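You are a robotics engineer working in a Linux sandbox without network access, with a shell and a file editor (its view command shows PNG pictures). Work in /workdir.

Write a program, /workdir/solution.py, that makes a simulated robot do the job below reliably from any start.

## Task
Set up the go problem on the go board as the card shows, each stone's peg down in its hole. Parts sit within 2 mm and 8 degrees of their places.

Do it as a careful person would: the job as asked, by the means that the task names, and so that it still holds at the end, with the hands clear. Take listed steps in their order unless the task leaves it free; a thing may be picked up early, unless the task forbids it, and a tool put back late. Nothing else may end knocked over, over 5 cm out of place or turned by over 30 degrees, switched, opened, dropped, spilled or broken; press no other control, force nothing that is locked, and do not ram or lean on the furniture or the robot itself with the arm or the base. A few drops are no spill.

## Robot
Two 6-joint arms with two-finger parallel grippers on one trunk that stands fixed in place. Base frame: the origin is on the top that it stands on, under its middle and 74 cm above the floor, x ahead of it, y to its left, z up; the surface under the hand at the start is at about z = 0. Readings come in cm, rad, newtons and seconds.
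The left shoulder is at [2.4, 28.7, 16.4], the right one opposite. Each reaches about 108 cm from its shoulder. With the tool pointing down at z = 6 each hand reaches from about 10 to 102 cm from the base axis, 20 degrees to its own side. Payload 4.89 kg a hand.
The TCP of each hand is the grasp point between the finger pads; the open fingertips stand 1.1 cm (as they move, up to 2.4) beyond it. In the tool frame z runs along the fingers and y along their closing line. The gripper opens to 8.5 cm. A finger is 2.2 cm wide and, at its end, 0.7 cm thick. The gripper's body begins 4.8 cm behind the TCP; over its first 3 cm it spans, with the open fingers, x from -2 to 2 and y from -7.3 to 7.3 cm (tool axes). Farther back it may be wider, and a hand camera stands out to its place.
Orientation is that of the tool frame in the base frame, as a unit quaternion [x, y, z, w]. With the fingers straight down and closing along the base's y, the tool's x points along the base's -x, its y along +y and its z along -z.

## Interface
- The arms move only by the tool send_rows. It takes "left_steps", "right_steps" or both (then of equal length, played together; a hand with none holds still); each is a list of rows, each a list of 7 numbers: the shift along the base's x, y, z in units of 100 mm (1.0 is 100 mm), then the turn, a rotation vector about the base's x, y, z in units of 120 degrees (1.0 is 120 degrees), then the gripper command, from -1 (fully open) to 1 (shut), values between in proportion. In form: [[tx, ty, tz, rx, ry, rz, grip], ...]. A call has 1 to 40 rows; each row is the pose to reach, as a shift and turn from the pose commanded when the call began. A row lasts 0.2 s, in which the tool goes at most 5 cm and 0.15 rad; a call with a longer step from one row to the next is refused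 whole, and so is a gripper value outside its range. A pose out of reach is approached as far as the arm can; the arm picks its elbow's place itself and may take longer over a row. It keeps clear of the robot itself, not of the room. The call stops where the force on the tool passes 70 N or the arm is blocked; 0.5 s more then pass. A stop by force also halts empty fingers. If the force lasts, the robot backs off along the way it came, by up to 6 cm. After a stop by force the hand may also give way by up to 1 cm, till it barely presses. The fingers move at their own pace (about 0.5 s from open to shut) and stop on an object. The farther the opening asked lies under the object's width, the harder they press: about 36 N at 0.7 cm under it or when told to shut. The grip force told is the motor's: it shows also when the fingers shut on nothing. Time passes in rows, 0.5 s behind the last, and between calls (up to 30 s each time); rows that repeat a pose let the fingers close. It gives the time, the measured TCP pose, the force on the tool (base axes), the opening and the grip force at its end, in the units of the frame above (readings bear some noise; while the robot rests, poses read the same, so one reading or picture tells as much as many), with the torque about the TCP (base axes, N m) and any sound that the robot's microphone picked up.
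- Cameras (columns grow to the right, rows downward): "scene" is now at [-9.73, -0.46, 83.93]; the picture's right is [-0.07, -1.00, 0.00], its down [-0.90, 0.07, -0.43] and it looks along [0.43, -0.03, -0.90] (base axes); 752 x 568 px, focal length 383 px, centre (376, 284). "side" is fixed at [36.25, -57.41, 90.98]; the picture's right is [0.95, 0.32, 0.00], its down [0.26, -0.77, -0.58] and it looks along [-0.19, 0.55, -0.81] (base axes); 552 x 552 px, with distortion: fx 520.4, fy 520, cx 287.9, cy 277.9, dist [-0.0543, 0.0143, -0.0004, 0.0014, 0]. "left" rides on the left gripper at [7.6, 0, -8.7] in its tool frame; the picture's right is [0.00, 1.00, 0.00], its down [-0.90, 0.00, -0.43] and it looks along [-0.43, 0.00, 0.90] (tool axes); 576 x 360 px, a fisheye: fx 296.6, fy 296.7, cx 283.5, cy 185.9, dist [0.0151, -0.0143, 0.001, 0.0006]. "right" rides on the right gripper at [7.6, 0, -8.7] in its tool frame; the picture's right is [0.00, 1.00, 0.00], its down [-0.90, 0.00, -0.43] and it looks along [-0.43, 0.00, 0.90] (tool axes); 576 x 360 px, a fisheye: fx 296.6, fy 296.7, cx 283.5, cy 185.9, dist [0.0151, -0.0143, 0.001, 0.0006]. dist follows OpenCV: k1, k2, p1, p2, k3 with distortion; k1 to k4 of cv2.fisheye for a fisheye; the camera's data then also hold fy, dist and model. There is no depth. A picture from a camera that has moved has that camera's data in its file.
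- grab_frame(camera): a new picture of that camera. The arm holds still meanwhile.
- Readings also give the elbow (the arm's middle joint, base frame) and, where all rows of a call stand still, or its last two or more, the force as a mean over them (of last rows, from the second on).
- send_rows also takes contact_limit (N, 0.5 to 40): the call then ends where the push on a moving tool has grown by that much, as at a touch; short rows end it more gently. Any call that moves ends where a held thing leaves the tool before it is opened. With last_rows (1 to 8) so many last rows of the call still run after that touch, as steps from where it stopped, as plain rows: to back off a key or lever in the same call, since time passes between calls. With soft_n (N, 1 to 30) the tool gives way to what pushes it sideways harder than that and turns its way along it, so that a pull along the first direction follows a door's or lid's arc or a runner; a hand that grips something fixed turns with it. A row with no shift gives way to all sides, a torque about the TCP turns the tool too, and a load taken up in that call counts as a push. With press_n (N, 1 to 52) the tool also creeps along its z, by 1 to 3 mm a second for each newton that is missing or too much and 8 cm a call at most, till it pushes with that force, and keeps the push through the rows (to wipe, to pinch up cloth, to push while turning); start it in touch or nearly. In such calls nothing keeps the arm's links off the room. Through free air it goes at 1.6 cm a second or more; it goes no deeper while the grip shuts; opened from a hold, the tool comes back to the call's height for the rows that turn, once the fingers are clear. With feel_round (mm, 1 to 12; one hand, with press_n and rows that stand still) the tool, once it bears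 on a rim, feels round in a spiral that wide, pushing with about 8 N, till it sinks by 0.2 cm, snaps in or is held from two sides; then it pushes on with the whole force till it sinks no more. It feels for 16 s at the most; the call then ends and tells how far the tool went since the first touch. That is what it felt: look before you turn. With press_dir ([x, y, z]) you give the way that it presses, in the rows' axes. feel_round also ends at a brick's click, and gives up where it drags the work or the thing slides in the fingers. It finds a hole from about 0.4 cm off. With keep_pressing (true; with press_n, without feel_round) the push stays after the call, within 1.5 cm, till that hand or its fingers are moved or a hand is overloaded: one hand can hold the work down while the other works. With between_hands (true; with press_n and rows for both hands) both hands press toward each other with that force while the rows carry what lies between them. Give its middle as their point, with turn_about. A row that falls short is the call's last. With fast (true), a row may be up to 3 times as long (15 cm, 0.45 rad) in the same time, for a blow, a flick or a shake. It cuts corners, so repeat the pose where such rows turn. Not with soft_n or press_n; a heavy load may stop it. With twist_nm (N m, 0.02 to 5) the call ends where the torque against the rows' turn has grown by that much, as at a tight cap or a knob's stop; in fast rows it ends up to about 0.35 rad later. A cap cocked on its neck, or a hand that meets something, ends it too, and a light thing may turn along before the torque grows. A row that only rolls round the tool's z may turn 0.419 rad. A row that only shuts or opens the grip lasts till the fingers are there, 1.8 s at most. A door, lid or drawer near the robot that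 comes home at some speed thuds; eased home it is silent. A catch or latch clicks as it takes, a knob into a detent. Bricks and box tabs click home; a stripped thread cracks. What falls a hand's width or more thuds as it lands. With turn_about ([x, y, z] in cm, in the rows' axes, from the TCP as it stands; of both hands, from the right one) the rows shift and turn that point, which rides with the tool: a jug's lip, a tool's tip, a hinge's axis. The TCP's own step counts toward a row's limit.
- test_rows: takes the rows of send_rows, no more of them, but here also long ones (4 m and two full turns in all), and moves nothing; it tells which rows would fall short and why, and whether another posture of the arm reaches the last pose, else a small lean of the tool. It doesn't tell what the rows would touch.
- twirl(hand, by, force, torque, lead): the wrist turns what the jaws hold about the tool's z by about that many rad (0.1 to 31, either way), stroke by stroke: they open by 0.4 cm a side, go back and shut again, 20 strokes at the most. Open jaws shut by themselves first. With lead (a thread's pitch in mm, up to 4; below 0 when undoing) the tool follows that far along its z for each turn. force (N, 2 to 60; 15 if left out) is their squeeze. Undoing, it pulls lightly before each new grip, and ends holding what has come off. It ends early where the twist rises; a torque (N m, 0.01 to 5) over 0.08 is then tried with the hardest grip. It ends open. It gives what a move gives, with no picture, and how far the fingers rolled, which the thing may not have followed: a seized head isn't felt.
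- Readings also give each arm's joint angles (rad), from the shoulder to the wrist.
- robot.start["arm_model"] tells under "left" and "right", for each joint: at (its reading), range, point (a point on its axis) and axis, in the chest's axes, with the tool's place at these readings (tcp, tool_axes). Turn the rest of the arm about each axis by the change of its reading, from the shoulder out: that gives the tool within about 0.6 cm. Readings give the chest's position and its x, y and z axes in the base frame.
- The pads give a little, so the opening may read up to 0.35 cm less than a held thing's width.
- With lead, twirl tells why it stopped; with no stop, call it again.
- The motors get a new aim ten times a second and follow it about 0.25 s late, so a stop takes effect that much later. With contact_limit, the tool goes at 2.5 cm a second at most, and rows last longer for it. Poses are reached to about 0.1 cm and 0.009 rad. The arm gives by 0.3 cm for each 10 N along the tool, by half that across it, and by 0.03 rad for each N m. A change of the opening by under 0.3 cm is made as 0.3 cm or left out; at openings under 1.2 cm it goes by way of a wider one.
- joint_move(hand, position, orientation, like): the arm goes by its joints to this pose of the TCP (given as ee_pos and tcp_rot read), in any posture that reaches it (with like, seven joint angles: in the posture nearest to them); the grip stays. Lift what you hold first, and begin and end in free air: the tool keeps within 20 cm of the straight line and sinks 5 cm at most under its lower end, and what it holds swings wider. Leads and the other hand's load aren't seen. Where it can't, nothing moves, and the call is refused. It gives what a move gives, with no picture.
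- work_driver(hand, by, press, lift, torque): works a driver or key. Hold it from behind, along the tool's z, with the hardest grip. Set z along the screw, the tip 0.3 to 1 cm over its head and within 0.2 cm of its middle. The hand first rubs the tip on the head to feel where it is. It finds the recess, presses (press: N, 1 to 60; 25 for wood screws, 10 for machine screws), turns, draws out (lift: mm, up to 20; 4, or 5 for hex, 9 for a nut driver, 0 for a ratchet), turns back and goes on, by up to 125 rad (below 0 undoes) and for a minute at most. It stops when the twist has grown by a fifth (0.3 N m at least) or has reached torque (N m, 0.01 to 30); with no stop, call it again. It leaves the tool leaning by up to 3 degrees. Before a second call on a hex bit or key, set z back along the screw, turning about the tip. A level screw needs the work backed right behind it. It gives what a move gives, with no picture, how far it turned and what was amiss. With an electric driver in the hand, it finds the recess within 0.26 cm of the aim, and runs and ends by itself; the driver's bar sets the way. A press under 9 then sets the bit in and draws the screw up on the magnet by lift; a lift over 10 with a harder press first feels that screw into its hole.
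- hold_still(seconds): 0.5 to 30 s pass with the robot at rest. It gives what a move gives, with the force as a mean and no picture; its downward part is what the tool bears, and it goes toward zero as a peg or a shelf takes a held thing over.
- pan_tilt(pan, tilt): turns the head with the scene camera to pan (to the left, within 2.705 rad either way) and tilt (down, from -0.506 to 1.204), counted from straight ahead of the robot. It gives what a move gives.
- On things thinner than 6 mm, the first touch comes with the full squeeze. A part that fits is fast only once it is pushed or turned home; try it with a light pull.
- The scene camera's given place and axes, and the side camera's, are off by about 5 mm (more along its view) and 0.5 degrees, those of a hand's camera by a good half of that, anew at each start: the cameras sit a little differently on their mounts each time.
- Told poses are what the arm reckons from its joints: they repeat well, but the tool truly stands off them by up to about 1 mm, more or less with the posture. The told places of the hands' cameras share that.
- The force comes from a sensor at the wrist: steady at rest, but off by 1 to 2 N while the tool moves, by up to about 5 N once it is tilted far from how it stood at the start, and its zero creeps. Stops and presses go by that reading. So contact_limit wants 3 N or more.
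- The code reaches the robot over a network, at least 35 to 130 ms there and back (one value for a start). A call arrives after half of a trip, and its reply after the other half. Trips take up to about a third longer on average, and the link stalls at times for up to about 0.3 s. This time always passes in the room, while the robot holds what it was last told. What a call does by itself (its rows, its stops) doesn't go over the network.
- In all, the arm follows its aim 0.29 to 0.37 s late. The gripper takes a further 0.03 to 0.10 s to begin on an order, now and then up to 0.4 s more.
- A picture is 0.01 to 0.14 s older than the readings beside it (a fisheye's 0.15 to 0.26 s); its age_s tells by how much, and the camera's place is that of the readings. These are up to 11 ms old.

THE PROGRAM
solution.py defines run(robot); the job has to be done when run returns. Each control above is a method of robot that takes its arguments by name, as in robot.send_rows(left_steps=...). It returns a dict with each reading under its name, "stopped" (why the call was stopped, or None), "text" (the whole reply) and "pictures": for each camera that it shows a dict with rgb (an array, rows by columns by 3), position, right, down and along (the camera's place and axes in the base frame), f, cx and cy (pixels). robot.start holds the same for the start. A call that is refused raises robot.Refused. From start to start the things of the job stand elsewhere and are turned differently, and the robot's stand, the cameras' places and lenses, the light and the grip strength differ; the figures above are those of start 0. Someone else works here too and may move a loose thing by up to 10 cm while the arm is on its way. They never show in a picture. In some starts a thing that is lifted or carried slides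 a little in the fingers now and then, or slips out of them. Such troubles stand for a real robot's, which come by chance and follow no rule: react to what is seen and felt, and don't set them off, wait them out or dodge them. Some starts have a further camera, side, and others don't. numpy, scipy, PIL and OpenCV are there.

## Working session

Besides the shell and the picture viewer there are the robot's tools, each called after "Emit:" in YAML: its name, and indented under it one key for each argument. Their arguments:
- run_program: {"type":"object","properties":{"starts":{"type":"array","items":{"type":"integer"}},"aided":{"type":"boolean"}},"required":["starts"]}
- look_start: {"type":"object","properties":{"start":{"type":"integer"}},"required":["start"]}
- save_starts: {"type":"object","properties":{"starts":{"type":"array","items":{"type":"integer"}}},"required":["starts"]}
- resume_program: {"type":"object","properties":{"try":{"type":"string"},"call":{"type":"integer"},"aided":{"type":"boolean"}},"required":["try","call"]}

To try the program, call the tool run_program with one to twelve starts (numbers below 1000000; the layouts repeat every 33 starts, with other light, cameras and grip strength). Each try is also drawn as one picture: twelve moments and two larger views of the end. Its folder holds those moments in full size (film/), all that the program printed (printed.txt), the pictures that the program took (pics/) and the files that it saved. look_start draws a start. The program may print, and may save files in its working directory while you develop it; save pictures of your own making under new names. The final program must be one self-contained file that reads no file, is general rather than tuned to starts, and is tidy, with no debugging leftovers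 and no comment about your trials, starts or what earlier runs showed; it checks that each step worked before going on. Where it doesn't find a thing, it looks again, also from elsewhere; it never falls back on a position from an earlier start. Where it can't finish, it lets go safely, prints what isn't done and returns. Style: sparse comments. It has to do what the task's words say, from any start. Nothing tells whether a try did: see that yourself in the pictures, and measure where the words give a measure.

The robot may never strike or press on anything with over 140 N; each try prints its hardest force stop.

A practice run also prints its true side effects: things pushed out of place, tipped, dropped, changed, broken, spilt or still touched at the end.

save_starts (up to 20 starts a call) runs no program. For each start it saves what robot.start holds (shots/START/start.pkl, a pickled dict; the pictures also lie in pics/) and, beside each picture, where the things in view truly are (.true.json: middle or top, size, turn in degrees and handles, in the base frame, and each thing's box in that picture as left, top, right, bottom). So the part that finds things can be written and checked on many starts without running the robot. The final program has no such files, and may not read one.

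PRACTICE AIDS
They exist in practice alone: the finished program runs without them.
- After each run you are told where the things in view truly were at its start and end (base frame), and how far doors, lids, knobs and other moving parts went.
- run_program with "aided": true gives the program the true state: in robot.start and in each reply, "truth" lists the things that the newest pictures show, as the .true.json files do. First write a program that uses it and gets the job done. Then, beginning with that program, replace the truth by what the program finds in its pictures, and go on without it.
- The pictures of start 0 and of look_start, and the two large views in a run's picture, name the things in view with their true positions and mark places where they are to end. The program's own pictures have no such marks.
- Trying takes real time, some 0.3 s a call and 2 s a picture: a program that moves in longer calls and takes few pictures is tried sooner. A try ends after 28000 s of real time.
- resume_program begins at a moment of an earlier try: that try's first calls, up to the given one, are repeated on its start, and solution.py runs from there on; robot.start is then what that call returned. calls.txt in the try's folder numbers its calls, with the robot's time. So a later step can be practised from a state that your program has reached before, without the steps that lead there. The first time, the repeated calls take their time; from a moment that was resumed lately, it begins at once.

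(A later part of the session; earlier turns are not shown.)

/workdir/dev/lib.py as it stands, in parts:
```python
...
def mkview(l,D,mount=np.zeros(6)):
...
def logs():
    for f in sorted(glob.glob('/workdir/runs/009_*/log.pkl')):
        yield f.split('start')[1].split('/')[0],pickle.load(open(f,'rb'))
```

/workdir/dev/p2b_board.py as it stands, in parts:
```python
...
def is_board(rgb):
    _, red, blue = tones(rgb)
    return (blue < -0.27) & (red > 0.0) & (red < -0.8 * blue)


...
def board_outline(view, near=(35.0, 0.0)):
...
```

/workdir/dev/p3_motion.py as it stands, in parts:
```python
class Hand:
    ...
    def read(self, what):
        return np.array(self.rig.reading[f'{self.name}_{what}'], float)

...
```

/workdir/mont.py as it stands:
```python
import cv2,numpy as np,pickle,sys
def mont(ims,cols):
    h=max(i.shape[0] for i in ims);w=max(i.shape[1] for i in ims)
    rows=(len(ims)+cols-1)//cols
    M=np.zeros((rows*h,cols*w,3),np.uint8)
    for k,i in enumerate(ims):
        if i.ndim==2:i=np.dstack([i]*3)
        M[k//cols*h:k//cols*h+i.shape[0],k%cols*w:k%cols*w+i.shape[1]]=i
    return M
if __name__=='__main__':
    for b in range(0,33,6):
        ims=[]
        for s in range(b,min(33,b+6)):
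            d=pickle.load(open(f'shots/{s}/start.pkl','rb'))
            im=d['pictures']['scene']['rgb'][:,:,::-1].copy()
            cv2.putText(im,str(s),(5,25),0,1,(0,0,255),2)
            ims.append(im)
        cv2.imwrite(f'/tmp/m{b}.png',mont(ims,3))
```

```bash
cd /workdir && ls . dev && cat dev/p1_geom.py
```

```text
.:
dev
m2.py
mont.py
pics
runs
shots
solution.py
start0
summ.py
summ2.py

dev:
base.py
crops.py
gather.py
lib.py
p1_geom.py
p2a_view.py
p2b_board.py
p3_motion.py
show.py
t_board.py
"""Sets up the go problem shown on the card, peg by peg, on the go board.

Lengths are in cm and angles in rad, in the robot's base frame.
"""
import itertools
from dataclasses import dataclass, field
from typing import NamedTuple

import cv2
import numpy as np
from scipy import ndimage, optimize
from scipy.spatial.transform import Rotation

DEG = np.pi / 180
UP = np.array([0.0, 0.0, 1.0])

LINES, PITCH, HOLE_RADIUS = 9, 2.8, 0.48
BOARD_SIZE = (27.8, 27.8, 2.8)
RACK_SIZE = (15.0, 10.0, 2.4)
CARD_SIZE = (19.3, 42.0, 26.5)

# A stone is placed by the middle of its head's rim; heights count from there, away from the peg.
HEAD_RADIUS, PEG_RADIUS = 1.05, 0.3
HEAD_TOP, HEAD_BOTTOM, PEG_END = 0.8, -0.4, -1.3
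HEAD_PROFILE = ((-0.4, 0.97), (-0.32, 1.05), (0.32, 1.05), (0.62, 0.85), (0.8, 0.55))
PEG_PROFILE = ((-1.3, 0.2), (-1.18, 0.3), (-0.4, 0.3))
UPRIGHT, LEANING, LYING, INVERTED = 0.0, 49 * DEG, 90 * DEG, 180 * DEG

FINGER_HALF_WIDTH = 1.1
CAMERA_IN_TOOL = np.array([7.6, 0.0, -8.7])


class Failure(Exception):
    """A step did not work out; the caller looks again or tries another way."""


def unit(v):
    return v / np.linalg.norm(v, axis=-1, keepdims=True)


def wrap(angle, period=2 * np.pi):
    return (angle + period / 2) % period - period / 2


def heading(yaw):
    return np.stack([np.cos(yaw), np.sin(yaw), np.zeros_like(yaw)], axis=-1)


def turn(yaw):
    c, s = np.cos(yaw), np.sin(yaw)
    return np.array([[c, -s, 0.0], [s, c, 0.0], [0.0, 0.0, 1.0]])


def leaning(yaw, tilt):
    """The upward unit vector that leans by tilt toward the heading yaw."""
    tilt = np.asarray(tilt)[..., None]
    return np.sin(tilt) * heading(yaw) + np.cos(tilt) * UP


def tool_axes(yaw, pitch):
    """Tool frame with a level closing line; a positive pitch puts the camera on the upper side."""
    y, z = heading(yaw + np.pi / 2), -leaning(yaw, pitch)
    return np.stack([np.cross(y, z), y, z], axis=-1)


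class Pose(NamedTuple):
    at: np.ndarray
    yaw: float
    pitch: float = 0.0

    @property
    def axes(self):
        return tool_axes(self.yaw, self.pitch)

    @property
    def camera(self):
        return self.at + self.axes @ CAMERA_IN_TOOL

    def shifted(self, by):
        return self._replace(at=self.at + by)

    def as_row(self):
        return np.array([*self.at, self.yaw, self.pitch])


def box_distance(excess):
    return np.linalg.norm(np.maximum(excess, 0), axis=-1) + np.minimum(excess.max(axis=-1), 0)


@dataclass(eq=False)
class Block:
    """A box that stands on the table; at is the middle of its foot."""
    at: np.ndarray
    yaw: float
    size: tuple

    @property
    def top(self):
        return self.at[2] + self.size[2]

    def local(self, points):
        return (points - self.at) @ turn(self.yaw)

    def world(self, points):
        return np.asarray(points) @ turn(self.yaw).T + self.at

    def distance(self, points):
        half = np.array(self.size) / 2
        return box_distance(np.abs(self.local(points) - half * UP) - half)

    def covers(self, points, margin=0.0):
        return (np.abs(self.local(points)[..., :2]) <= np.array(self.size[:2]) / 2 + margin).all(axis=-1)


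class Board(Block):
    """Its x runs along the letters, its y along the numbers."""

    def hole(self, cell):
        flat = (np.asarray(cell, float) - (LINES - 1) / 2) * PITCH
        return self.world(np.concatenate([flat, np.full_like(flat[..., :1], self.size[2])], axis=-1))

    def cell_at(self, points):
        return self.local(points)[..., :2] / PITCH + (LINES - 1) / 2


class Card(Block):
    """A tent card; its printed face looks along its -x."""

    @property
    def slope(self):
        return np.arctan2(self.size[0] / 2, self.size[2])

    @property
    def face_height(self):
        return np.hypot(self.size[0] / 2, self.size[2])

    def face(self, right, up):
        """The point so far right of the middle of the face's lower edge, and so far up the face."""
        right, up = np.broadcast_arrays(right, up)
        return self.world(np.stack([up * np.sin(self.slope) - self.size[0] / 2, -right, up * np.cos(self.slope)], -1))

    def distance(self, points):
        x, y, z = np.moveaxis(np.abs(self.local(points)), -1, 0)
        off_face = (x - self.size[0] / 2) * np.cos(self.slope) + z * np.sin(self.slope)
        return np.maximum(np.maximum(off_face, z - self.size[2]), y - self.size[1] / 2)


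def rest_height(tilt):
    return max(r * np.sin(tilt) - h * np.cos(tilt) for h, r in HEAD_PROFILE + PEG_PROFILE)


@dataclass(eq=False)
class Stone:
    colour: str
    at: np.ndarray
    tilt: float = UPRIGHT
    yaw: float = 0.0
    floor: float = 0.0
    measured: bool = False
    attempts: int = 0
    views: list = field(default_factory=list, repr=False)

    @property
    def axis(self):
        return leaning(self.yaw, self.tilt)

    def distance(self, points):
        offset = points - self.at
        if not self.measured:
            return np.linalg.norm(offset, axis=-1) - 1.3
        along = offset @ self.axis
        across = np.linalg.norm(offset - along[..., None] * self.axis, axis=-1)
        head = np.stack([across - HEAD_RADIUS, np.maximum(along - HEAD_TOP, HEAD_BOTTOM - along)], -1)
        peg = np.stack([across - PEG_RADIUS, np.maximum(along, PEG_END - along)], -1)
        return np.minimum(box_distance(head), box_distance(peg))


def fingertip(opening):
    """How far the fingertips stand beyond the TCP."""
    return float(np.interp(opening, [2.1, 3.0, 4.0, 6.0, 8.5], [2.44, 2.37, 2.27, 1.92, 1.1]))


def finger_points(opening):
    """Points on the pads and their backs, in the tool frame."""
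    pad = itertools.product(np.linspace(-1, 1, 5) * FINGER_HALF_WIDTH, (0.0, 0.7), (0, 0.6, 1.3, 2.1, 2.9, 3.8))
    back = itertools.product((-0.8, 0.0, 0.8), (1.35,), (0.55, 1.3, 2.1, 2.9, 3.8))
    one = np.array([*pad, *back]) * [1, 1, -1] + [0, opening / 2, fingertip(opening)]
    return np.vstack([one, one * [1, -1, 1]])


def hand_spheres(opening):
    """Spheres (x, y, z, radius) round the linkage, body and camera, in the tool frame."""
    half, tip = opening / 2, fingertip(opening)
    knuckle = 4.4 + 0.17 * opening
    linkage = np.array([(0.3 * side, half + 1.5, tip - 4.9, 1.5) for side in (-1, 1)]
                       + [(0.8 * side, half / 2 + 0.9, tip / 2 - 6.0, 1.5) for side in (-1, 1)]
                       + [(0, (half + 1.9 + knuckle) / 2, tip / 2 - 6.0, 1.5), (0, knuckle, -6.7, 1.7), (0, 2.0, -7.5, 2.8)])
    body = [(0, 0, z, 4.1) for z in (-12.0, -15.0, -18.0, -21.0, -24.0, -26.5)]
    extras = [(2.0, 0, -10.6, 2.2), (8.2, 0, -9.8, 2.2), (5.2, 0, -11.2, 1.4), (-4.7, 0, -9.6, 2.2), (-4.7, 0, -11.2, 2.2)]
    return np.vstack([linkage, linkage * [1, -1, 1, 1], body, extras])


def in_world(rows, points):
    """Tool-frame points at each of the poses (x, y, z, yaw, pitch)."""
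    return rows[:, None, :3] + np.einsum('nij,kj->nki', tool_axes(rows[:, 3], rows[:, 4]), points)


def sphere_gap(a, b):
    apart = np.linalg.norm(a[..., :, None, :3] - b[..., None, :, :3], axis=-1)
    return (apart - a[..., :, None, 3] - b[..., None, :, 3]).min(axis=(-1, -2))


class Posture(NamedTuple):
    reachable: np.ndarray
    wrist_turn: np.ndarray
    root: np.ndarray
    limb: np.ndarray
    hand: np.ndarray

    @property
    def spheres(self):
        return np.concatenate([self.root, self.limb, self.hand], axis=1)


class ArmModel:
    """Elbow-up inverse kinematics, with the links as spheres."""

    def __init__(self, model, chest):
        points, axes = np.array(model['point']) + chest, np.array(model['axis'])
        self.base, self.side = points[0], np.sign(points[0][1])
        across = axes[1]
        self.upper, self.fore = (np.linalg.norm(np.cross(points[k] - points[k - 1], across)) for k in (3, 4))
        self.upper_offset, self.offset = (abs((points[k] - self.base) @ across) for k in (1, 5))
        self.wrist = abs((points[6] - points[5]) @ axes[5])
        self.tool = abs((model['tcp'] + chest - points[5]) @ axes[6])
        self.turn_limit = model['range'][6][1] - 0.06

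    def posture(self, rows, opening):
        axes = tool_axes(rows[:, 3], rows[:, 4])
        z = axes[:, :, 2]
        centre = rows[:, :3] - self.tool * z
        out = centre - self.base
        radius = np.hypot(out[:, 0], out[:, 1])
        swing = np.arctan2(out[:, 1], out[:, 0]) + self.side * np.arcsin(np.minimum(self.offset / radius, 1))
        ahead, normal = heading(swing), heading(swing + np.pi / 2)
        inner = -self.side * normal
        link = np.cross(z, normal)
        bend = np.linalg.norm(link, axis=1)
        link /= np.maximum(bend, 1e-6)[:, None]
        corner = centre - self.wrist * link
        end = corner - self.offset * inner
        run, rise = ((end - self.base) * ahead).sum(axis=1), end[:, 2] - self.base[2]
        span = np.hypot(run, rise)
        cosine = (self.upper ** 2 + span ** 2 - self.fore ** 2) / (2 * self.upper * span)
        lean = np.arctan2(run, rise) - np.arccos(np.clip(cosine, -1, 1))
        elbow = self.base + self.upper * leaning(swing, lean)
        back = -axes[:, :, 0]
        wrist_turn = np.arctan2((np.cross(back, link) * z).sum(axis=1), (back * link).sum(axis=1))
        reachable = ((radius > self.offset + 3) & (span > 16) & (span < self.upper + self.fore - 1.2) & (bend > 0.35)
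                     & (lean > -1.55) & (np.abs(wrist_turn) < self.turn_limit))

        def chain(a, b, count, r):
            points = np.linspace(*np.broadcast_arrays(a, b, centre)[:2], count, axis=1)
            return np.concatenate([points, np.full((len(rows), count, 1), r)], axis=2)

        shoulder, joint = self.base + self.upper_offset * inner, elbow + self.upper_offset * inner
        root = [chain(self.base * [1, 1, 0], self.base * [1, 1, 0.1], 2, 7.6), chain(self.base - 9 * UP, self.base + UP, 3, 6.4),
                chain(self.base + 6 * inner, shoulder + 1.5 * inner, 3, 6.4), chain(shoulder, joint, 9, 4.9)]
        limb = [chain(elbow, joint + inner, 4, 6.3), chain(elbow, end, 9, 4.3), chain(end - inner, corner, 4, 4.3),
                chain(corner - 2 * link, centre, 4, 4.3)]
        spheres = hand_spheres(opening)
        hand = np.concatenate([in_world(rows, spheres[:, :3]), np.tile(spheres[:, 3:], (len(rows), 1, 1))], axis=2)
        return Posture(reachable, wrist_turn, np.concatenate(root, axis=1), np.concatenate(limb, axis=1), hand)


MAST = np.array([(-1, 0, 1, 5.8), (4.5, 0, 8, 3.2), (0, 0, 8, 3.6)] + [(-0.12 * z, 0, z, 2.6) for z in range(12, 84, 4)])


class Table:
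    """What is known to stand on the table."""

    def __init__(self):
        self.board = self.card = None
        self.racks, self.stones = [], []

    @property
    def blocks(self):
        return [block for block in [self.board, *self.racks] if block]

    def distance(self, points, without=None):
        """Distance to the nearest thing on the table, the table itself aside."""
        nearest = np.full(points.shape[:-1], 50.0)
        for thing in self.blocks + ([self.card] if self.card else []):
            nearest = np.minimum(nearest, thing.distance(points))
        for stone in self.stones:
            near = np.abs(points - stone.at).max(axis=-1) < 8
            if stone is not without and near.any():
                nearest[near] = np.minimum(nearest[near], stone.distance(points[near]))
        return nearest

    def floor_at(self, point, margin=0.0):
        return max([block.top for block in self.blocks if block.covers(point, margin)], default=0.0)
```

```bash
cd /workdir && cat dev/p2a_view.py dev/p2b_board.py dev/lib.py dev/t_board.py
```

```text
class View:
    """A picture with its camera; mount corrects the told place and axes, in the camera's own frame."""

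    def __init__(self, picture, mount=np.zeros(6)):
        self.picture = picture
        self.rgb = cv2.GaussianBlur(picture['rgb'].astype(np.float32), (0, 0), 0.6)
        self.visible = np.ones(self.rgb.shape[:2], np.uint8)
        self.focal = np.array([picture['f'], picture.get('fy', picture['f'])])
        self.centre = np.array([picture['cx'], picture['cy']]) - 0.5
        self.fisheye = picture.get('model') == 'fisheye'
        self.remount(mount)

    def remount(self, mount):
        told = np.array([self.picture[key] for key in ('right', 'down', 'along')]).T
        self.at = self.picture['position'] + told @ mount[:3]
        self.axes = told @ Rotation.from_rotvec(mount[3:]).as_matrix()

    def project(self, points):
        local = (points - self.at) @ self.axes
        if not self.fisheye:
            return local[..., :2] / np.maximum(local[..., 2:], 1e-3) * self.focal + self.centre
        off = np.maximum(np.hypot(local[..., 0], local[..., 1]), 1e-9)
        angle = np.minimum(np.arctan2(off, local[..., 2]), 1.6)
        bent = angle * np.polyval([*self.picture['dist'][::-1], 1], angle ** 2)
        return local[..., :2] * (bent / off)[..., None] * self.focal + self.centre

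    def sample(self, points):
        """The colours at a 2D array of points, and where they can be seen."""
        pixels = self.project(points).astype(np.float32)
        return (cv2.remap(self.rgb, pixels, None, cv2.INTER_LINEAR),
                cv2.remap(self.visible, pixels, None, cv2.INTER_NEAREST) > 0)

    def hide(self, spheres):
        """Masks what lies behind the spheres."""
        ring = heading(np.linspace(0, 2 * np.pi, 14, endpoint=False))[:, :2]
        for *centre, radius in spheres:
            ray = centre - self.at
            if np.linalg.norm(ray) > radius + 1 and unit(ray) @ self.axes[:, 2] > 0.1:
                outline = self.project(centre + 1.04 * radius * ring @ across(unit(ray)))
                if np.abs(outline).max() < 5000:
                    cv2.fillConvexPoly(self.visible, np.round(outline).astype(np.int32), 0)

    def hide_hull(self, points, margin=0.22):
        """Masks what lies behind a convex body."""
        grown = (points[:, None] + margin * np.vstack([np.eye(3), -np.eye(3)])).reshape(-1, 3)
        grown = grown[unit(grown - self.at) @ self.axes[:, 2] > 0.2]
        if len(grown):
            cv2.fillConvexPoly(self.visible, cv2.convexHull(np.round(self.project(grown)).astype(np.int32)), 0)


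def across(direction):
    """Two unit vectors square to the direction and to each other."""
    first = unit(np.cross(direction, UP if abs(direction[2]) < 0.999 else heading(0.0)))
    return np.array([first, np.cross(direction, first)])


def tones(rgb):
    """Log brightness, and the logs of red and of blue over green."""
    red, green, blue = np.moveaxis(np.log(rgb + 4), -1, 0)
    return (red + green + blue) / 3, red - green, blue - green


def is_mat(rgb):
    _, red, blue = tones(rgb)
    return (red < -0.06) & (red + blue < -0.17) & (blue > 1.5 * red - 0.2) & (blue < 0.1)


def is_board(rgb):
    _, red, blue = tones(rgb)
    return (blue < -0.27) & (red > 0.0) & (red < -0.8 * blue)


def is_rack(rgb):
    _, red, blue = tones(rgb)
    return (red > 0.13) & (red > -0.9 * blue)


def level_grid(centre, half, step, yaw=0.0):
    """A level square of points; the first index runs along x."""
    ticks = np.arange(-round(half / step), round(half / step) + 1) * step
    x, y = np.meshgrid(ticks, ticks, indexing='ij')
    return np.stack([x, y, 0 * x], axis=-1) @ turn(yaw).T + centre


def ring_kernel(inner, outer, step):
    radius = np.linalg.norm(level_grid(np.zeros(3), outer + step, step), axis=-1)
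    kernel = np.clip((outer - radius) / step + 0.5, 0, 1) * (np.clip((radius - inner) / step + 0.5, 0, 1) if inner else 1)
    return (kernel / kernel.sum()).astype(np.float32)


def ring_mean(values, inner, outer, step):
    return cv2.filter2D(values.astype(np.float32), -1, ring_kernel(inner, outer, step), borderType=cv2.BORDER_CONSTANT)


def peaks(score, least, apart):
    top = (score == ndimage.maximum_filter(score, int(apart) | 1)) & (score > least)
    return sorted(zip(*np.nonzero(top)), key=lambda index: -score[index])


def rectangles(mask, grid, step):
    """Middle, yaw of the long side, sides and filled share of each large patch in a level grid."""
    mask = cv2.morphologyEx(mask.astype(np.uint8), cv2.MORPH_OPEN, np.ones((3, 3), np.uint8))
    mask = cv2.morphologyEx(mask, cv2.MORPH_CLOSE, np.ones((int(1.2 / step) | 1,) * 2, np.uint8))
    for contour in cv2.findContours(mask, cv2.RETR_EXTERNAL, cv2.CHAIN_APPROX_NONE)[0]:
        outline = grid[contour[:, 0, 1], contour[:, 0, 0], :2].astype(np.float32)
        area = cv2.contourArea(outline)
        if area > 40:
            middle, (a, b), angle = cv2.minAreaRect(outline)
            yield np.array([*middle, 0.0]), (angle + 90 * (b > a)) * DEG, (max(a, b), min(a, b)), area / (a * b)


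def board_outline(view, near=(35.0, 0.0)):
    grid = level_grid(np.array([*near[:2], BOARD_SIZE[2]]), 60, 0.25)
    rgb, seen = view.sample(grid)
    for at, yaw, sides, filled in rectangles(is_board(rgb) & seen, grid, 0.25):
        if np.abs(np.array(sides) - BOARD_SIZE[0]).max() < 3.5 and filled > 0.7:
            return Board(at, wrap(yaw, np.pi / 2), BOARD_SIZE)
    return None


def find_holes(view, board):
    """Middles of the round dark spots on the board's top."""
    step = 0.08
    grid = level_grid(board.at + BOARD_SIZE[2] * UP, 17, step, board.yaw)
    rgb, seen = view.sample(grid)
    grey = rgb.mean(axis=-1)
    wood = np.maximum(ring_mean(grey, 0.7, 1.0, step), 1)
    depth = 1 - ring_mean(grey, 0, HOLE_RADIUS - 0.1, step) / wood
    sharp = np.linalg.norm(grid - view.at, axis=-1) < 2.1 * (view.at[2] - board.top)
    usable = (ring_mean(is_board(rgb), 0.7, 1.0, step) > 0.85) & (ring_mean(seen, 0, 1.0, step) > 0.99) & sharp
    disc = ring_kernel(0, HOLE_RADIUS + 0.17, step)
    half, holes = len(disc) // 2, []
    for i, j in peaks(depth, 0.48, 1.5 / step):
        if usable[i, j] and half <= min(i, j) and max(i, j) < len(grid) - half:
            window = np.s_[i - half:i + half + 1, j - half:j + half + 1]
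            weight = disc * np.clip((1 - grey[window] / wood[i, j]) / depth[i, j] - 0.35, 0, 0.35)
            holes.append(np.tensordot(weight, grid[window]) / weight.sum())
    return np.reshape(holes, (-1, 3))


def match_holes(view, board):
    """Cells and pixels of the holes in view, if they form the board's lattice near where it is expected."""
    holes = find_holes(view, board)
    if len(holes) < 8:
        return None
    best = None
    for yaw in board.yaw + np.arange(-6, 6.1, 0.5) * DEG:
        cells = Board(board.at, yaw, BOARD_SIZE).cell_at(holes)
        phase = np.exp(2j * np.pi * cells).mean(axis=0)
        if best is None or np.abs(phase).sum() > best[0]:
            best = np.abs(phase).sum(), cells - np.angle(phase) / (2 * np.pi)
    cells = np.round(best[1])
    on_lattice = np.linalg.norm(best[1] - cells, axis=1) < 0.15
    inside = on_lattice & ((cells >= 0) & (cells < LINES)).all(axis=1)
    if inside.sum() < max(8, 0.8 * len(holes)) or (on_lattice & ~inside).sum() > 1:
        return None
    return cells[inside], view.project(holes[inside])


def fit_board(matches, board, mount=None):
    """Fits the board to (view, cells, pixels); given a mount, the camera's mount is fitted with it."""
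    def errors(x):
        trial = Board(x[:3], x[3], BOARD_SIZE)
        parts = [x[2:3] / 0.1]
        if mount is not None:
            parts.append(x[4:] / np.repeat([0.3, 0.4 * DEG], 3))
        for view, cells, pixels in matches:
            if mount is not None:
                view.remount(x[4:])
            parts.append((view.project(trial.hole(cells)) - pixels).ravel())
        return np.concatenate(parts)

    start = [*board.at, board.yaw, *([] if mount is None else mount)]
    fit = optimize.least_squares(errors, start, loss='soft_l1', f_scale=0.7, x_scale='jac')
    misfit = np.median(np.abs(errors(fit.x)))
    return Board(fit.x[:3], fit.x[3], BOARD_SIZE), fit.x[4:], misfit


def board_fills(view, board):
    """Whether the board's colour shows where its margins should be."""
    ticks = np.linspace(-1, 1, 19)
    edge = np.array([np.stack([ticks, np.ones(19), np.zeros(19)], -1) @ turn(k * np.pi / 2) for k in range(4)])
    rgb, seen = view.sample(board.world(edge * (BOARD_SIZE[0] / 2 - 0.5) + BOARD_SIZE[2] * UP))
    return all(side.sum() < 6 or wood[side].mean() > 0.5 for wood, side in zip(is_board(rgb), seen))


def label_turns(view, board):
    """Quarter turns that bring the board's x along its letters: only the two edges at A1 bear print."""
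    ink = []
    for quarter in range(4):
        side = Board(board.at, board.yaw + quarter * np.pi / 2, BOARD_SIZE)
        marks = []
        for line in range(LINES):
            rgb, seen = view.sample(level_grid(side.hole((line, -0.55)), 0.7, 0.07, side.yaw))
            grey = rgb.mean(axis=-1)
            if seen.all():
                marks.append(1 - np.percentile(grey, 8) / np.percentile(grey, 80))
        ink.append(np.median(marks) if len(marks) > 3 else np.nan)
    for quarter in range(4):
        printed, bare = np.split(np.array(ink)[(quarter + np.array([0, 3, 1, 2])) % 4], 2)
        if printed.min() > max(0.15, 1.8 * bare.max()):
            return quarter
    return None

import sys,pickle,glob,time,json,os
sys.path.insert(0,'/workdir')
for f in sorted(glob.glob('/workdir/dev/p[123]*.py')): exec(compile(open(f).read(),f,'exec'))
from mont import mont
np.set_printoptions(precision=2,suppress=True,linewidth=170)
def mkview(l,D,mount=np.zeros(6)):
    v=View(l['pic'],mount)
    class R: start={**D['start'],**l['read']}
    rig=Rig(R,Table())
    for h in rig.hands:
        v.hide(h.spheres())
        f=in_world(h.pose.as_row()[None],finger_points(h.opening))[0]
        for part in np.split(f,2): v.hide_hull(part)
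    v.hide(MAST)
    return v
def logs():
    for f in sorted(glob.glob('/workdir/runs/009_*/log.pkl')):
        yield f.split('start')[1].split('/')[0],pickle.load(open(f,'rb'))
exec(open('/workdir/dev/lib.py').read())
out={}
for name,D in logs():
    tb=[t for t in D['truth'] if t['name']=='go board'][0]
    b0=board_outline(mkview(D['log'][0],D))
    print(name,tb['centre'],tb['yaw'],'scene',b0.at,round(b0.yaw/DEG,1))
    for cam in ('left','right'):
        t0=time.time()
        vs=[mkview(l,D) for l in D['log'] if l['cam']==cam and l['tag'] in('over','calib')]
        b=board_outline(vs[0]); M=[]
        m=match_holes(vs[0],b); b,_,_=fit_board([(vs[0],*m)],b)
        for v in vs:
            m=match_holes(v,b)
            if m: M.append((v,*m))
        b,mount,mis=fit_board(M,b,np.zeros(6))
        per=[fit_board([m],b) for m in M]
        print('  ',cam,[len(m[1]) for m in M],b.at,round(b.yaw/DEG,2),'mount',mount[:3],mount[3:]/DEG,'mis %.2f'%mis,'per',np.array([p[2] for p in per]),np.abs([p[0].at-b.at for p in per]).max(0),label_turns(vs[0],b),[board_fills(v,b) for v in vs].count(False),'%.1fs'%(time.time()-t0))
        out[name,cam]=(mount,b.at,b.yaw)
pickle.dump(out,open('/workdir/dev/cal.pkl','wb'))
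```

```bash
cd /workdir && cat dev/p3_motion.py dev/gather.py dev/show.py mont.py
```

```text
class Hand:
    """One arm: where it is, and straight moves."""

    def __init__(self, rig, name):
        self.rig, self.name = rig, name
        self.model = ArmModel(rig.reading['arm_model'][name], np.array(rig.reading['chest position']))
        self.mount = np.zeros(6)
        self.calibrated = False
        self.aim = self.frame
        self.grip = self.opening

    def read(self, what):
        return np.array(self.rig.reading[f'{self.name}_{what}'], float)

    @property
    def opening(self):
        return float(self.read('opening'))

    @property
    def frame(self):
        return self.read('ee_pos'), Rotation.from_quat(self.read('tcp_rot'))

    @property
    def pose(self):
        at, rotation = self.frame
        axes = rotation.as_matrix()
        yaw = np.arctan2(-axes[0, 1], axes[1, 1])
        return Pose(at, yaw, np.arctan2(-axes[:, 2] @ heading(yaw), -axes[2, 2]))

    @property
    def other(self):
        return next(hand for hand in self.rig.hands if hand is not self)

    def spheres(self, pose=None):
        return self.model.posture((pose or self.pose).as_row()[None], self.opening).spheres[0]

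    def steps(self, rows):
        at, rotation = self.aim
        turns = (Rotation.from_matrix(tool_axes(rows[:, 3], rows[:, 4])) * rotation.inv()).as_rotvec()
        for k in range(1, len(turns)):
            if np.linalg.norm(turns[k] - turns[k - 1]) > np.pi:
                turns[k] -= 2 * np.pi * unit(turns[k])
        grip = np.full((len(rows), 1), np.clip(1 - self.grip / 4.25, -1, 1))
        return {f'{self.name}_steps': np.hstack([(rows[:, :3] - at) / 10, turns / (120 * DEG), grip]).tolist()}

    def follow(self, rows, settle=2, **options):
        """Plays the poses; tells why the arm stopped early, if it did."""
        rows = np.vstack([rows] + [rows[-1:]] * settle)
        while len(rows):
            turned = (Rotation.from_matrix(tool_axes(rows[:, 3], rows[:, 4])) * self.aim[1].inv()).magnitude()
            count = min([40, len(rows), *np.flatnonzero(turned > 2.9)[:1]])
            part, rows = rows[:count], rows[count:]
            self.rig.reading = self.rig.robot.send_rows(**self.steps(part), **options)
            self.aim = part[-1, :3], Rotation.from_matrix(tool_axes(*part[-1, 3:]))
            at, rotation = self.frame
            stopped = self.rig.reading['stopped']
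            if np.linalg.norm(at - self.aim[0]) > 0.6 or (rotation * self.aim[1].inv()).magnitude() > 0.04:
                stopped = stopped or 'the arm fell short'
            if stopped:
                self.aim = at, rotation
                return stopped
        return None

    def line(self, goal, step=4.0, **options):
        start = self.pose
        goal = goal._replace(yaw=start.yaw + wrap(goal.yaw - start.yaw))
        return self.follow(sample_path([start, goal], step), **options)

    def set_opening(self, opening):
        self.grip = opening
        self.rig.reading = self.rig.robot.send_rows(**{f'{self.name}_steps': [[0, 0, 0, 0, 0, 0, 1 - opening / 4.25]]})


def sample_path(poses, step=4.0, turn_step=0.13):
    """Rows along straight lines through the poses, the first left out."""
    rows = []
    for a, b in zip(poses, poses[1:]):
        count = max(1, np.linalg.norm(b.at - a.at) / step, np.hypot(b.yaw - a.yaw, b.pitch - a.pitch) / turn_step)
        rows.extend(np.linspace(a.as_row(), b.as_row(), int(np.ceil(count)) + 1)[1:])
    return np.array(rows)


class Rig:
    """Both arms, moved clear of each other and of what is on the table."""

    def __init__(self, robot, table):
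        self.robot, self.table, self.reading = robot, table, robot.start
        self.hands = [Hand(self, name) for name in ('left', 'right')]

    def body_gap(self, hand, rows, opening, idle=None):
        """Room left round the arm and the hand's body at each pose; negative where it cannot go."""
        posture = hand.model.posture(rows, opening)
        moving = np.concatenate([posture.limb, posture.hand], axis=1)
        centres, radii = moving[..., :3], moving[..., 3]
        gaps = [(np.minimum(self.table.distance(centres), centres[..., 2]) - radii).min(axis=1) - 0.3,
                sphere_gap(posture.hand, posture.root) - 0.5, sphere_gap(moving, MAST) - 0.3,
                sphere_gap(posture.spheres, hand.other.spheres(idle)) - 1.5]
        if self.table.card:
            gaps.append((self.table.card.distance(centres) - radii).min(axis=1) - 2.0)
        return np.where(posture.reachable, np.min(gaps, axis=0), -1.0)

    def finger_gap(self, rows, opening, without=None):
        points = in_world(rows, finger_points(opening))
        return np.minimum(self.table.distance(points, without), points[..., 2]).min(axis=1)

    def routes(self, hand, start, goal):
        """Ways from one pose to another, the plainest first."""
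        base = hand.model.base

        def eased(pose, lift):
            out = (pose.at - base) * [1, 1, 0]
            radius = np.linalg.norm(out)
            at = pose.at + out * (np.clip(radius, 32, 62) / radius - 1)
            return pose._replace(at=at + lift * UP)

        here, there = hand.model.posture(np.array([start.as_row(), goal.as_row()]), hand.opening).wrist_turn
        expected = start.yaw + there - here
        goal = goal._replace(yaw=expected + wrap(goal.yaw - expected))
        level = max(start.at[2], goal.at[2])
        over_start, over_goal = (pose.shifted((level - pose.at[2]) * UP) for pose in (start, goal))
        hub = Pose(np.array([32.0, 0.3 * base[1], max(level, 22.0)]), (start.yaw + goal.yaw) / 2)
        yield [start, goal]
        yield [start, over_start, over_goal, goal]
        for lift in (0, 6, 15, 28):
            up, down = over_start.shifted(lift * UP), over_goal.shifted(lift * UP)
            out, back = eased(over_start, lift), eased(over_goal, lift)
            for via in ([up, down], [back], [out], [out, back], [up, back, down], [up, out, back, down],
                        [out, out._replace(pitch=0.0), back._replace(pitch=0.0), back],
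                        [up, hub, down], [out, hub, back], [up, out, hub, back, down]):
                yield [start, *via, goal]

    def route(self, hand, goal, hang=0.0):
        """Rows that lead to the goal with the fingers, and what hangs from them, well clear."""
        start = hand.pose
        ends = np.array([start.as_row(), goal.as_row()])
        body_room = min(0.0, self.body_gap(hand, ends[:1], hand.opening)[0] - 0.05)
        finger_room = min(1.0 + hang, self.finger_gap(ends, hand.opening).min() - 0.05)
        asked = 0
        for poses in self.routes(hand, start, goal):
            poses = [a for a, b in zip(poses, poses[1:]) if np.abs(a.as_row() - b.as_row()).max() > 0.02] + poses[-1:]
            poses = poses if len(poses) > 1 else [start, poses[0]]
            rows = sample_path(poses, 1.5, 0.1)
            wrist = hand.model.posture(rows, hand.opening).wrist_turn
            if (np.abs(np.diff(wrist)).max(initial=0) < 1 and self.body_gap(hand, rows, hand.opening).min() >= body_room
                    and self.finger_gap(rows, hand.opening).min() >= finger_room):
                if self.in_reach(hand, sample_path(poses, 12.0, 0.6)):
                    return sample_path(poses)
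                asked += 1
                if asked == 5:
                    break
        return None

    def in_reach(self, hand, rows):
        try:
            return 'short' not in self.robot.test_rows(**hand.steps(rows))['text']
        except self.robot.Refused:
            return False

    def move(self, hand, goal, hang=0.0):
        rows = self.route(hand, goal, hang)
        if rows is None:
            raise Failure(f'no way for the {hand.name} hand')
        stopped = hand.follow(rows)
        if stopped:
            raise Failure(stopped)

    @staticmethod
    def parking(hand, swing=25 * DEG):
        """A high, folded pose with the arm swung outward by so much."""
        model = hand.model
        yaw = model.side * swing
        at = model.base + 36 * heading(yaw) + model.offset * heading(yaw - model.side * np.pi / 2)
        return Pose(np.array([at[0], at[1], 44.0]), yaw)

    def park(self, hand, swing=25 * DEG):
        goal = self.parking(hand, swing)
        if np.linalg.norm(hand.pose.at - goal.at) > 1:
            self.move(hand, goal)

import pickle, time
def run(robot):
    table=Table(); rig=Rig(robot,table); log=[]; truth={}
    def note(r):
        for t in r.get('truth') or []:
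            truth[(t['name'],tuple(np.round(np.array(t['centre'])/1.5)))]=t
    def pic(cam,tag,**kw):
        r=robot.grab_frame(camera=cam); note(r)
        log.append(dict(tag=tag,cam=cam,pic=r['pictures'][cam],read={k:v for k,v in rig.reading.items() if k not in('pictures','truth')},truth=r.get('truth'),**kw))
        return r
    note(robot.start)
    L,R=rig.hands
    for h in rig.hands: h.line(h.pose.shifted((42-h.pose.at[2])*UP),settle=0)
    order=sorted(rig.hands,key=lambda h:-h.pose.at[1]*h.model.side)
    for h in order: rig.park(h)
    pic('scene','scene')
    def build():
        table.racks=[];table.stones=[]
        for t in truth.values():
            at=np.array([*t['centre'][:2],0.]); yaw=t['yaw']*DEG
            if t['name']=='go board': table.board=Board(at,yaw,BOARD_SIZE)
            if 'card' in t['name']: table.card=Card(at,yaw+np.pi/2,CARD_SIZE)
            if 'rack' in t['name']: table.racks.append(Block(at,yaw,RACK_SIZE))
            if 'go stone' in t['name']: table.stones.append(Stone(t['name'][:5],np.array(t['centre']),t['tilt']*DEG))
    build()
    rng=np.random.default_rng(int(abs(table.board.at[0]*100)))
    def go(h,pose,tag,**kw):
        try:
            t0=time.time(); rig.move(h,pose); pic(h.name,tag,**kw); return True
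        except Failure as e: print('fail',tag,h.name,pose,e)
    for h in rig.hands:
        s=h.model.side; c=table.board.at
        go(h,Pose(c+[0,0,27],0,15*DEG),'over')
        build()
        if s>0 and table.card:
            p=Pose(np.zeros(3),table.card.yaw,-40*DEG); look=p.axes@[-0.43,0,0.9]
            p=p._replace(at=table.card.face(-5.,17.)-35*look-p.camera)
            go(h,p,'card')
        for yaw,pitch in ((-100,0),(0,25),(80,0)):
            go(h,Pose(c+[0,0,11],s*yaw*DEG,pitch*DEG),'calib')
        h.set_opening(8.5)
        go(h,Pose(np.array([22,s*16,26.]),s*90*DEG,15*DEG),'survey')
        go(h,Pose(np.array([33,s*42,26.]),s*0*DEG,20*DEG),'survey')
        build()
        h.set_opening(3.5)
        mine=[t for t in table.stones if t.at[1]*s>0]
        def nearrack(t): return min(b.distance(t.at) for b in table.blocks)
        mine.sort(key=lambda t:(t.tilt==0 and t.at[2]<2,nearrack(t)))
        for t in mine[:2 if len(mine)>1 and mine[0].tilt else 1]:
            yaws=np.arange(-180,180,15)*DEG
            ok=[]
            for pitch in (0,15,-15,30,-30):
                ps=[Pose(t.at+4.5*UP-tool_axes(y,pitch*DEG)[:,2]*2.2,y,pitch*DEG) for y in yaws]
                g=rig.body_gap(h,np.array([p.as_row() for p in ps]),3.5)
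                ok+=[p for p,v in zip(ps,g) if v>0]
                if len(ok)>8: break
            if not ok: print('no view',t); continue
            ch=[ok[rng.integers(len(ok))]]
            for k in range(2):
                ch.append(max(ok,key=lambda p:min(min(np.linalg.norm(p.camera-q.camera) for q in ch),11)-0.5*abs(wrap(p.yaw-ch[-1].yaw))))
            for p in ch: go(h,p,'stone',target=t.at)
        rig.park(h)
    pickle.dump(dict(log=log,truth=list(truth.values()),start={k:v for k,v in robot.start.items() if k!='pictures'}),open('log.pkl','wb'))
import cv2,glob,pickle,sys
sys.path.insert(0,'/workdir')
from mont import mont
D=pickle.load(open(sys.argv[1]+'/log.pkl','rb'))
ims=[]
for k,l in enumerate(D['log']):
    if len(sys.argv)>2 and l['tag'] not in sys.argv[2:]: continue
    c=cv2.resize(l['pic']['rgb'][:,:,::-1],(480,300),interpolation=cv2.INTER_AREA); cv2.putText(c,f"{k} {l['cam']} {l['tag']}",(5,20),0,.7,(0,0,255),2); ims.append(c)
cv2.imwrite('/tmp/a.png',mont(ims,4))
import cv2,numpy as np,pickle,sys
def mont(ims,cols):
    h=max(i.shape[0] for i in ims);w=max(i.shape[1] for i in ims)
    rows=(len(ims)+cols-1)//cols
    M=np.zeros((rows*h,cols*w,3),np.uint8)
    for k,i in enumerate(ims):
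        if i.ndim==2:i=np.dstack([i]*3)
        M[k//cols*h:k//cols*h+i.shape[0],k%cols*w:k%cols*w+i.shape[1]]=i
    return M
if __name__=='__main__':
    for b in range(0,33,6):
        ims=[]
        for s in range(b,min(33,b+6)):
            d=pickle.load(open(f'shots/{s}/start.pkl','rb'))
            im=d['pictures']['scene']['rgb'][:,:,::-1].copy()
            cv2.putText(im,str(s),(5,25),0,1,(0,0,255),2)
            ims.append(im)
        cv2.imwrite(f'/tmp/m{b}.png',mont(ims,3))
```

```bash
cd /workdir && cat > dev/dbg1.py <<'E'
exec(open('/workdir/dev/lib.py').read())
ims=[]
for name,D in logs():
    v=mkview(D['log'][0],D)
    im=v.picture['rgb'][:,:,::-1].copy()
    im[v.visible==0]=(im[v.visible==0]*0.5+[0,0,120]).astype(np.uint8)
    m=is_board(v.rgb); im[m]=(255,0,255)
    ims.append(cv2.resize(im,None,fx=.66,fy=.66))
    print(name,v.at,board_outline(v))
cv2.imwrite('/tmp/a.png',mont(ims,3))
E
python3 dev/dbg1.py
```

```text
10 [-9.85  0.97 83.88] None
14 [-9.49  0.19 84.13] None
16 [-9.78  0.97 83.95] None
19 [-10.07   1.23  83.74] None
21 [-9.32  0.49 84.31] Board(at=array([36.16,  6.52,  0.  ]), yaw=0.028977393929150885, size=(27.8, 27.8, 2.8))
48 [-9.79  1.   83.94] None
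6 [-9.79  1.14 83.96] None
9 [-9.12 -2.49 84.97] Board(at=array([34.37, -4.75,  0.  ]), yaw=0.0, size=(27.8, 27.8, 2.8))
```

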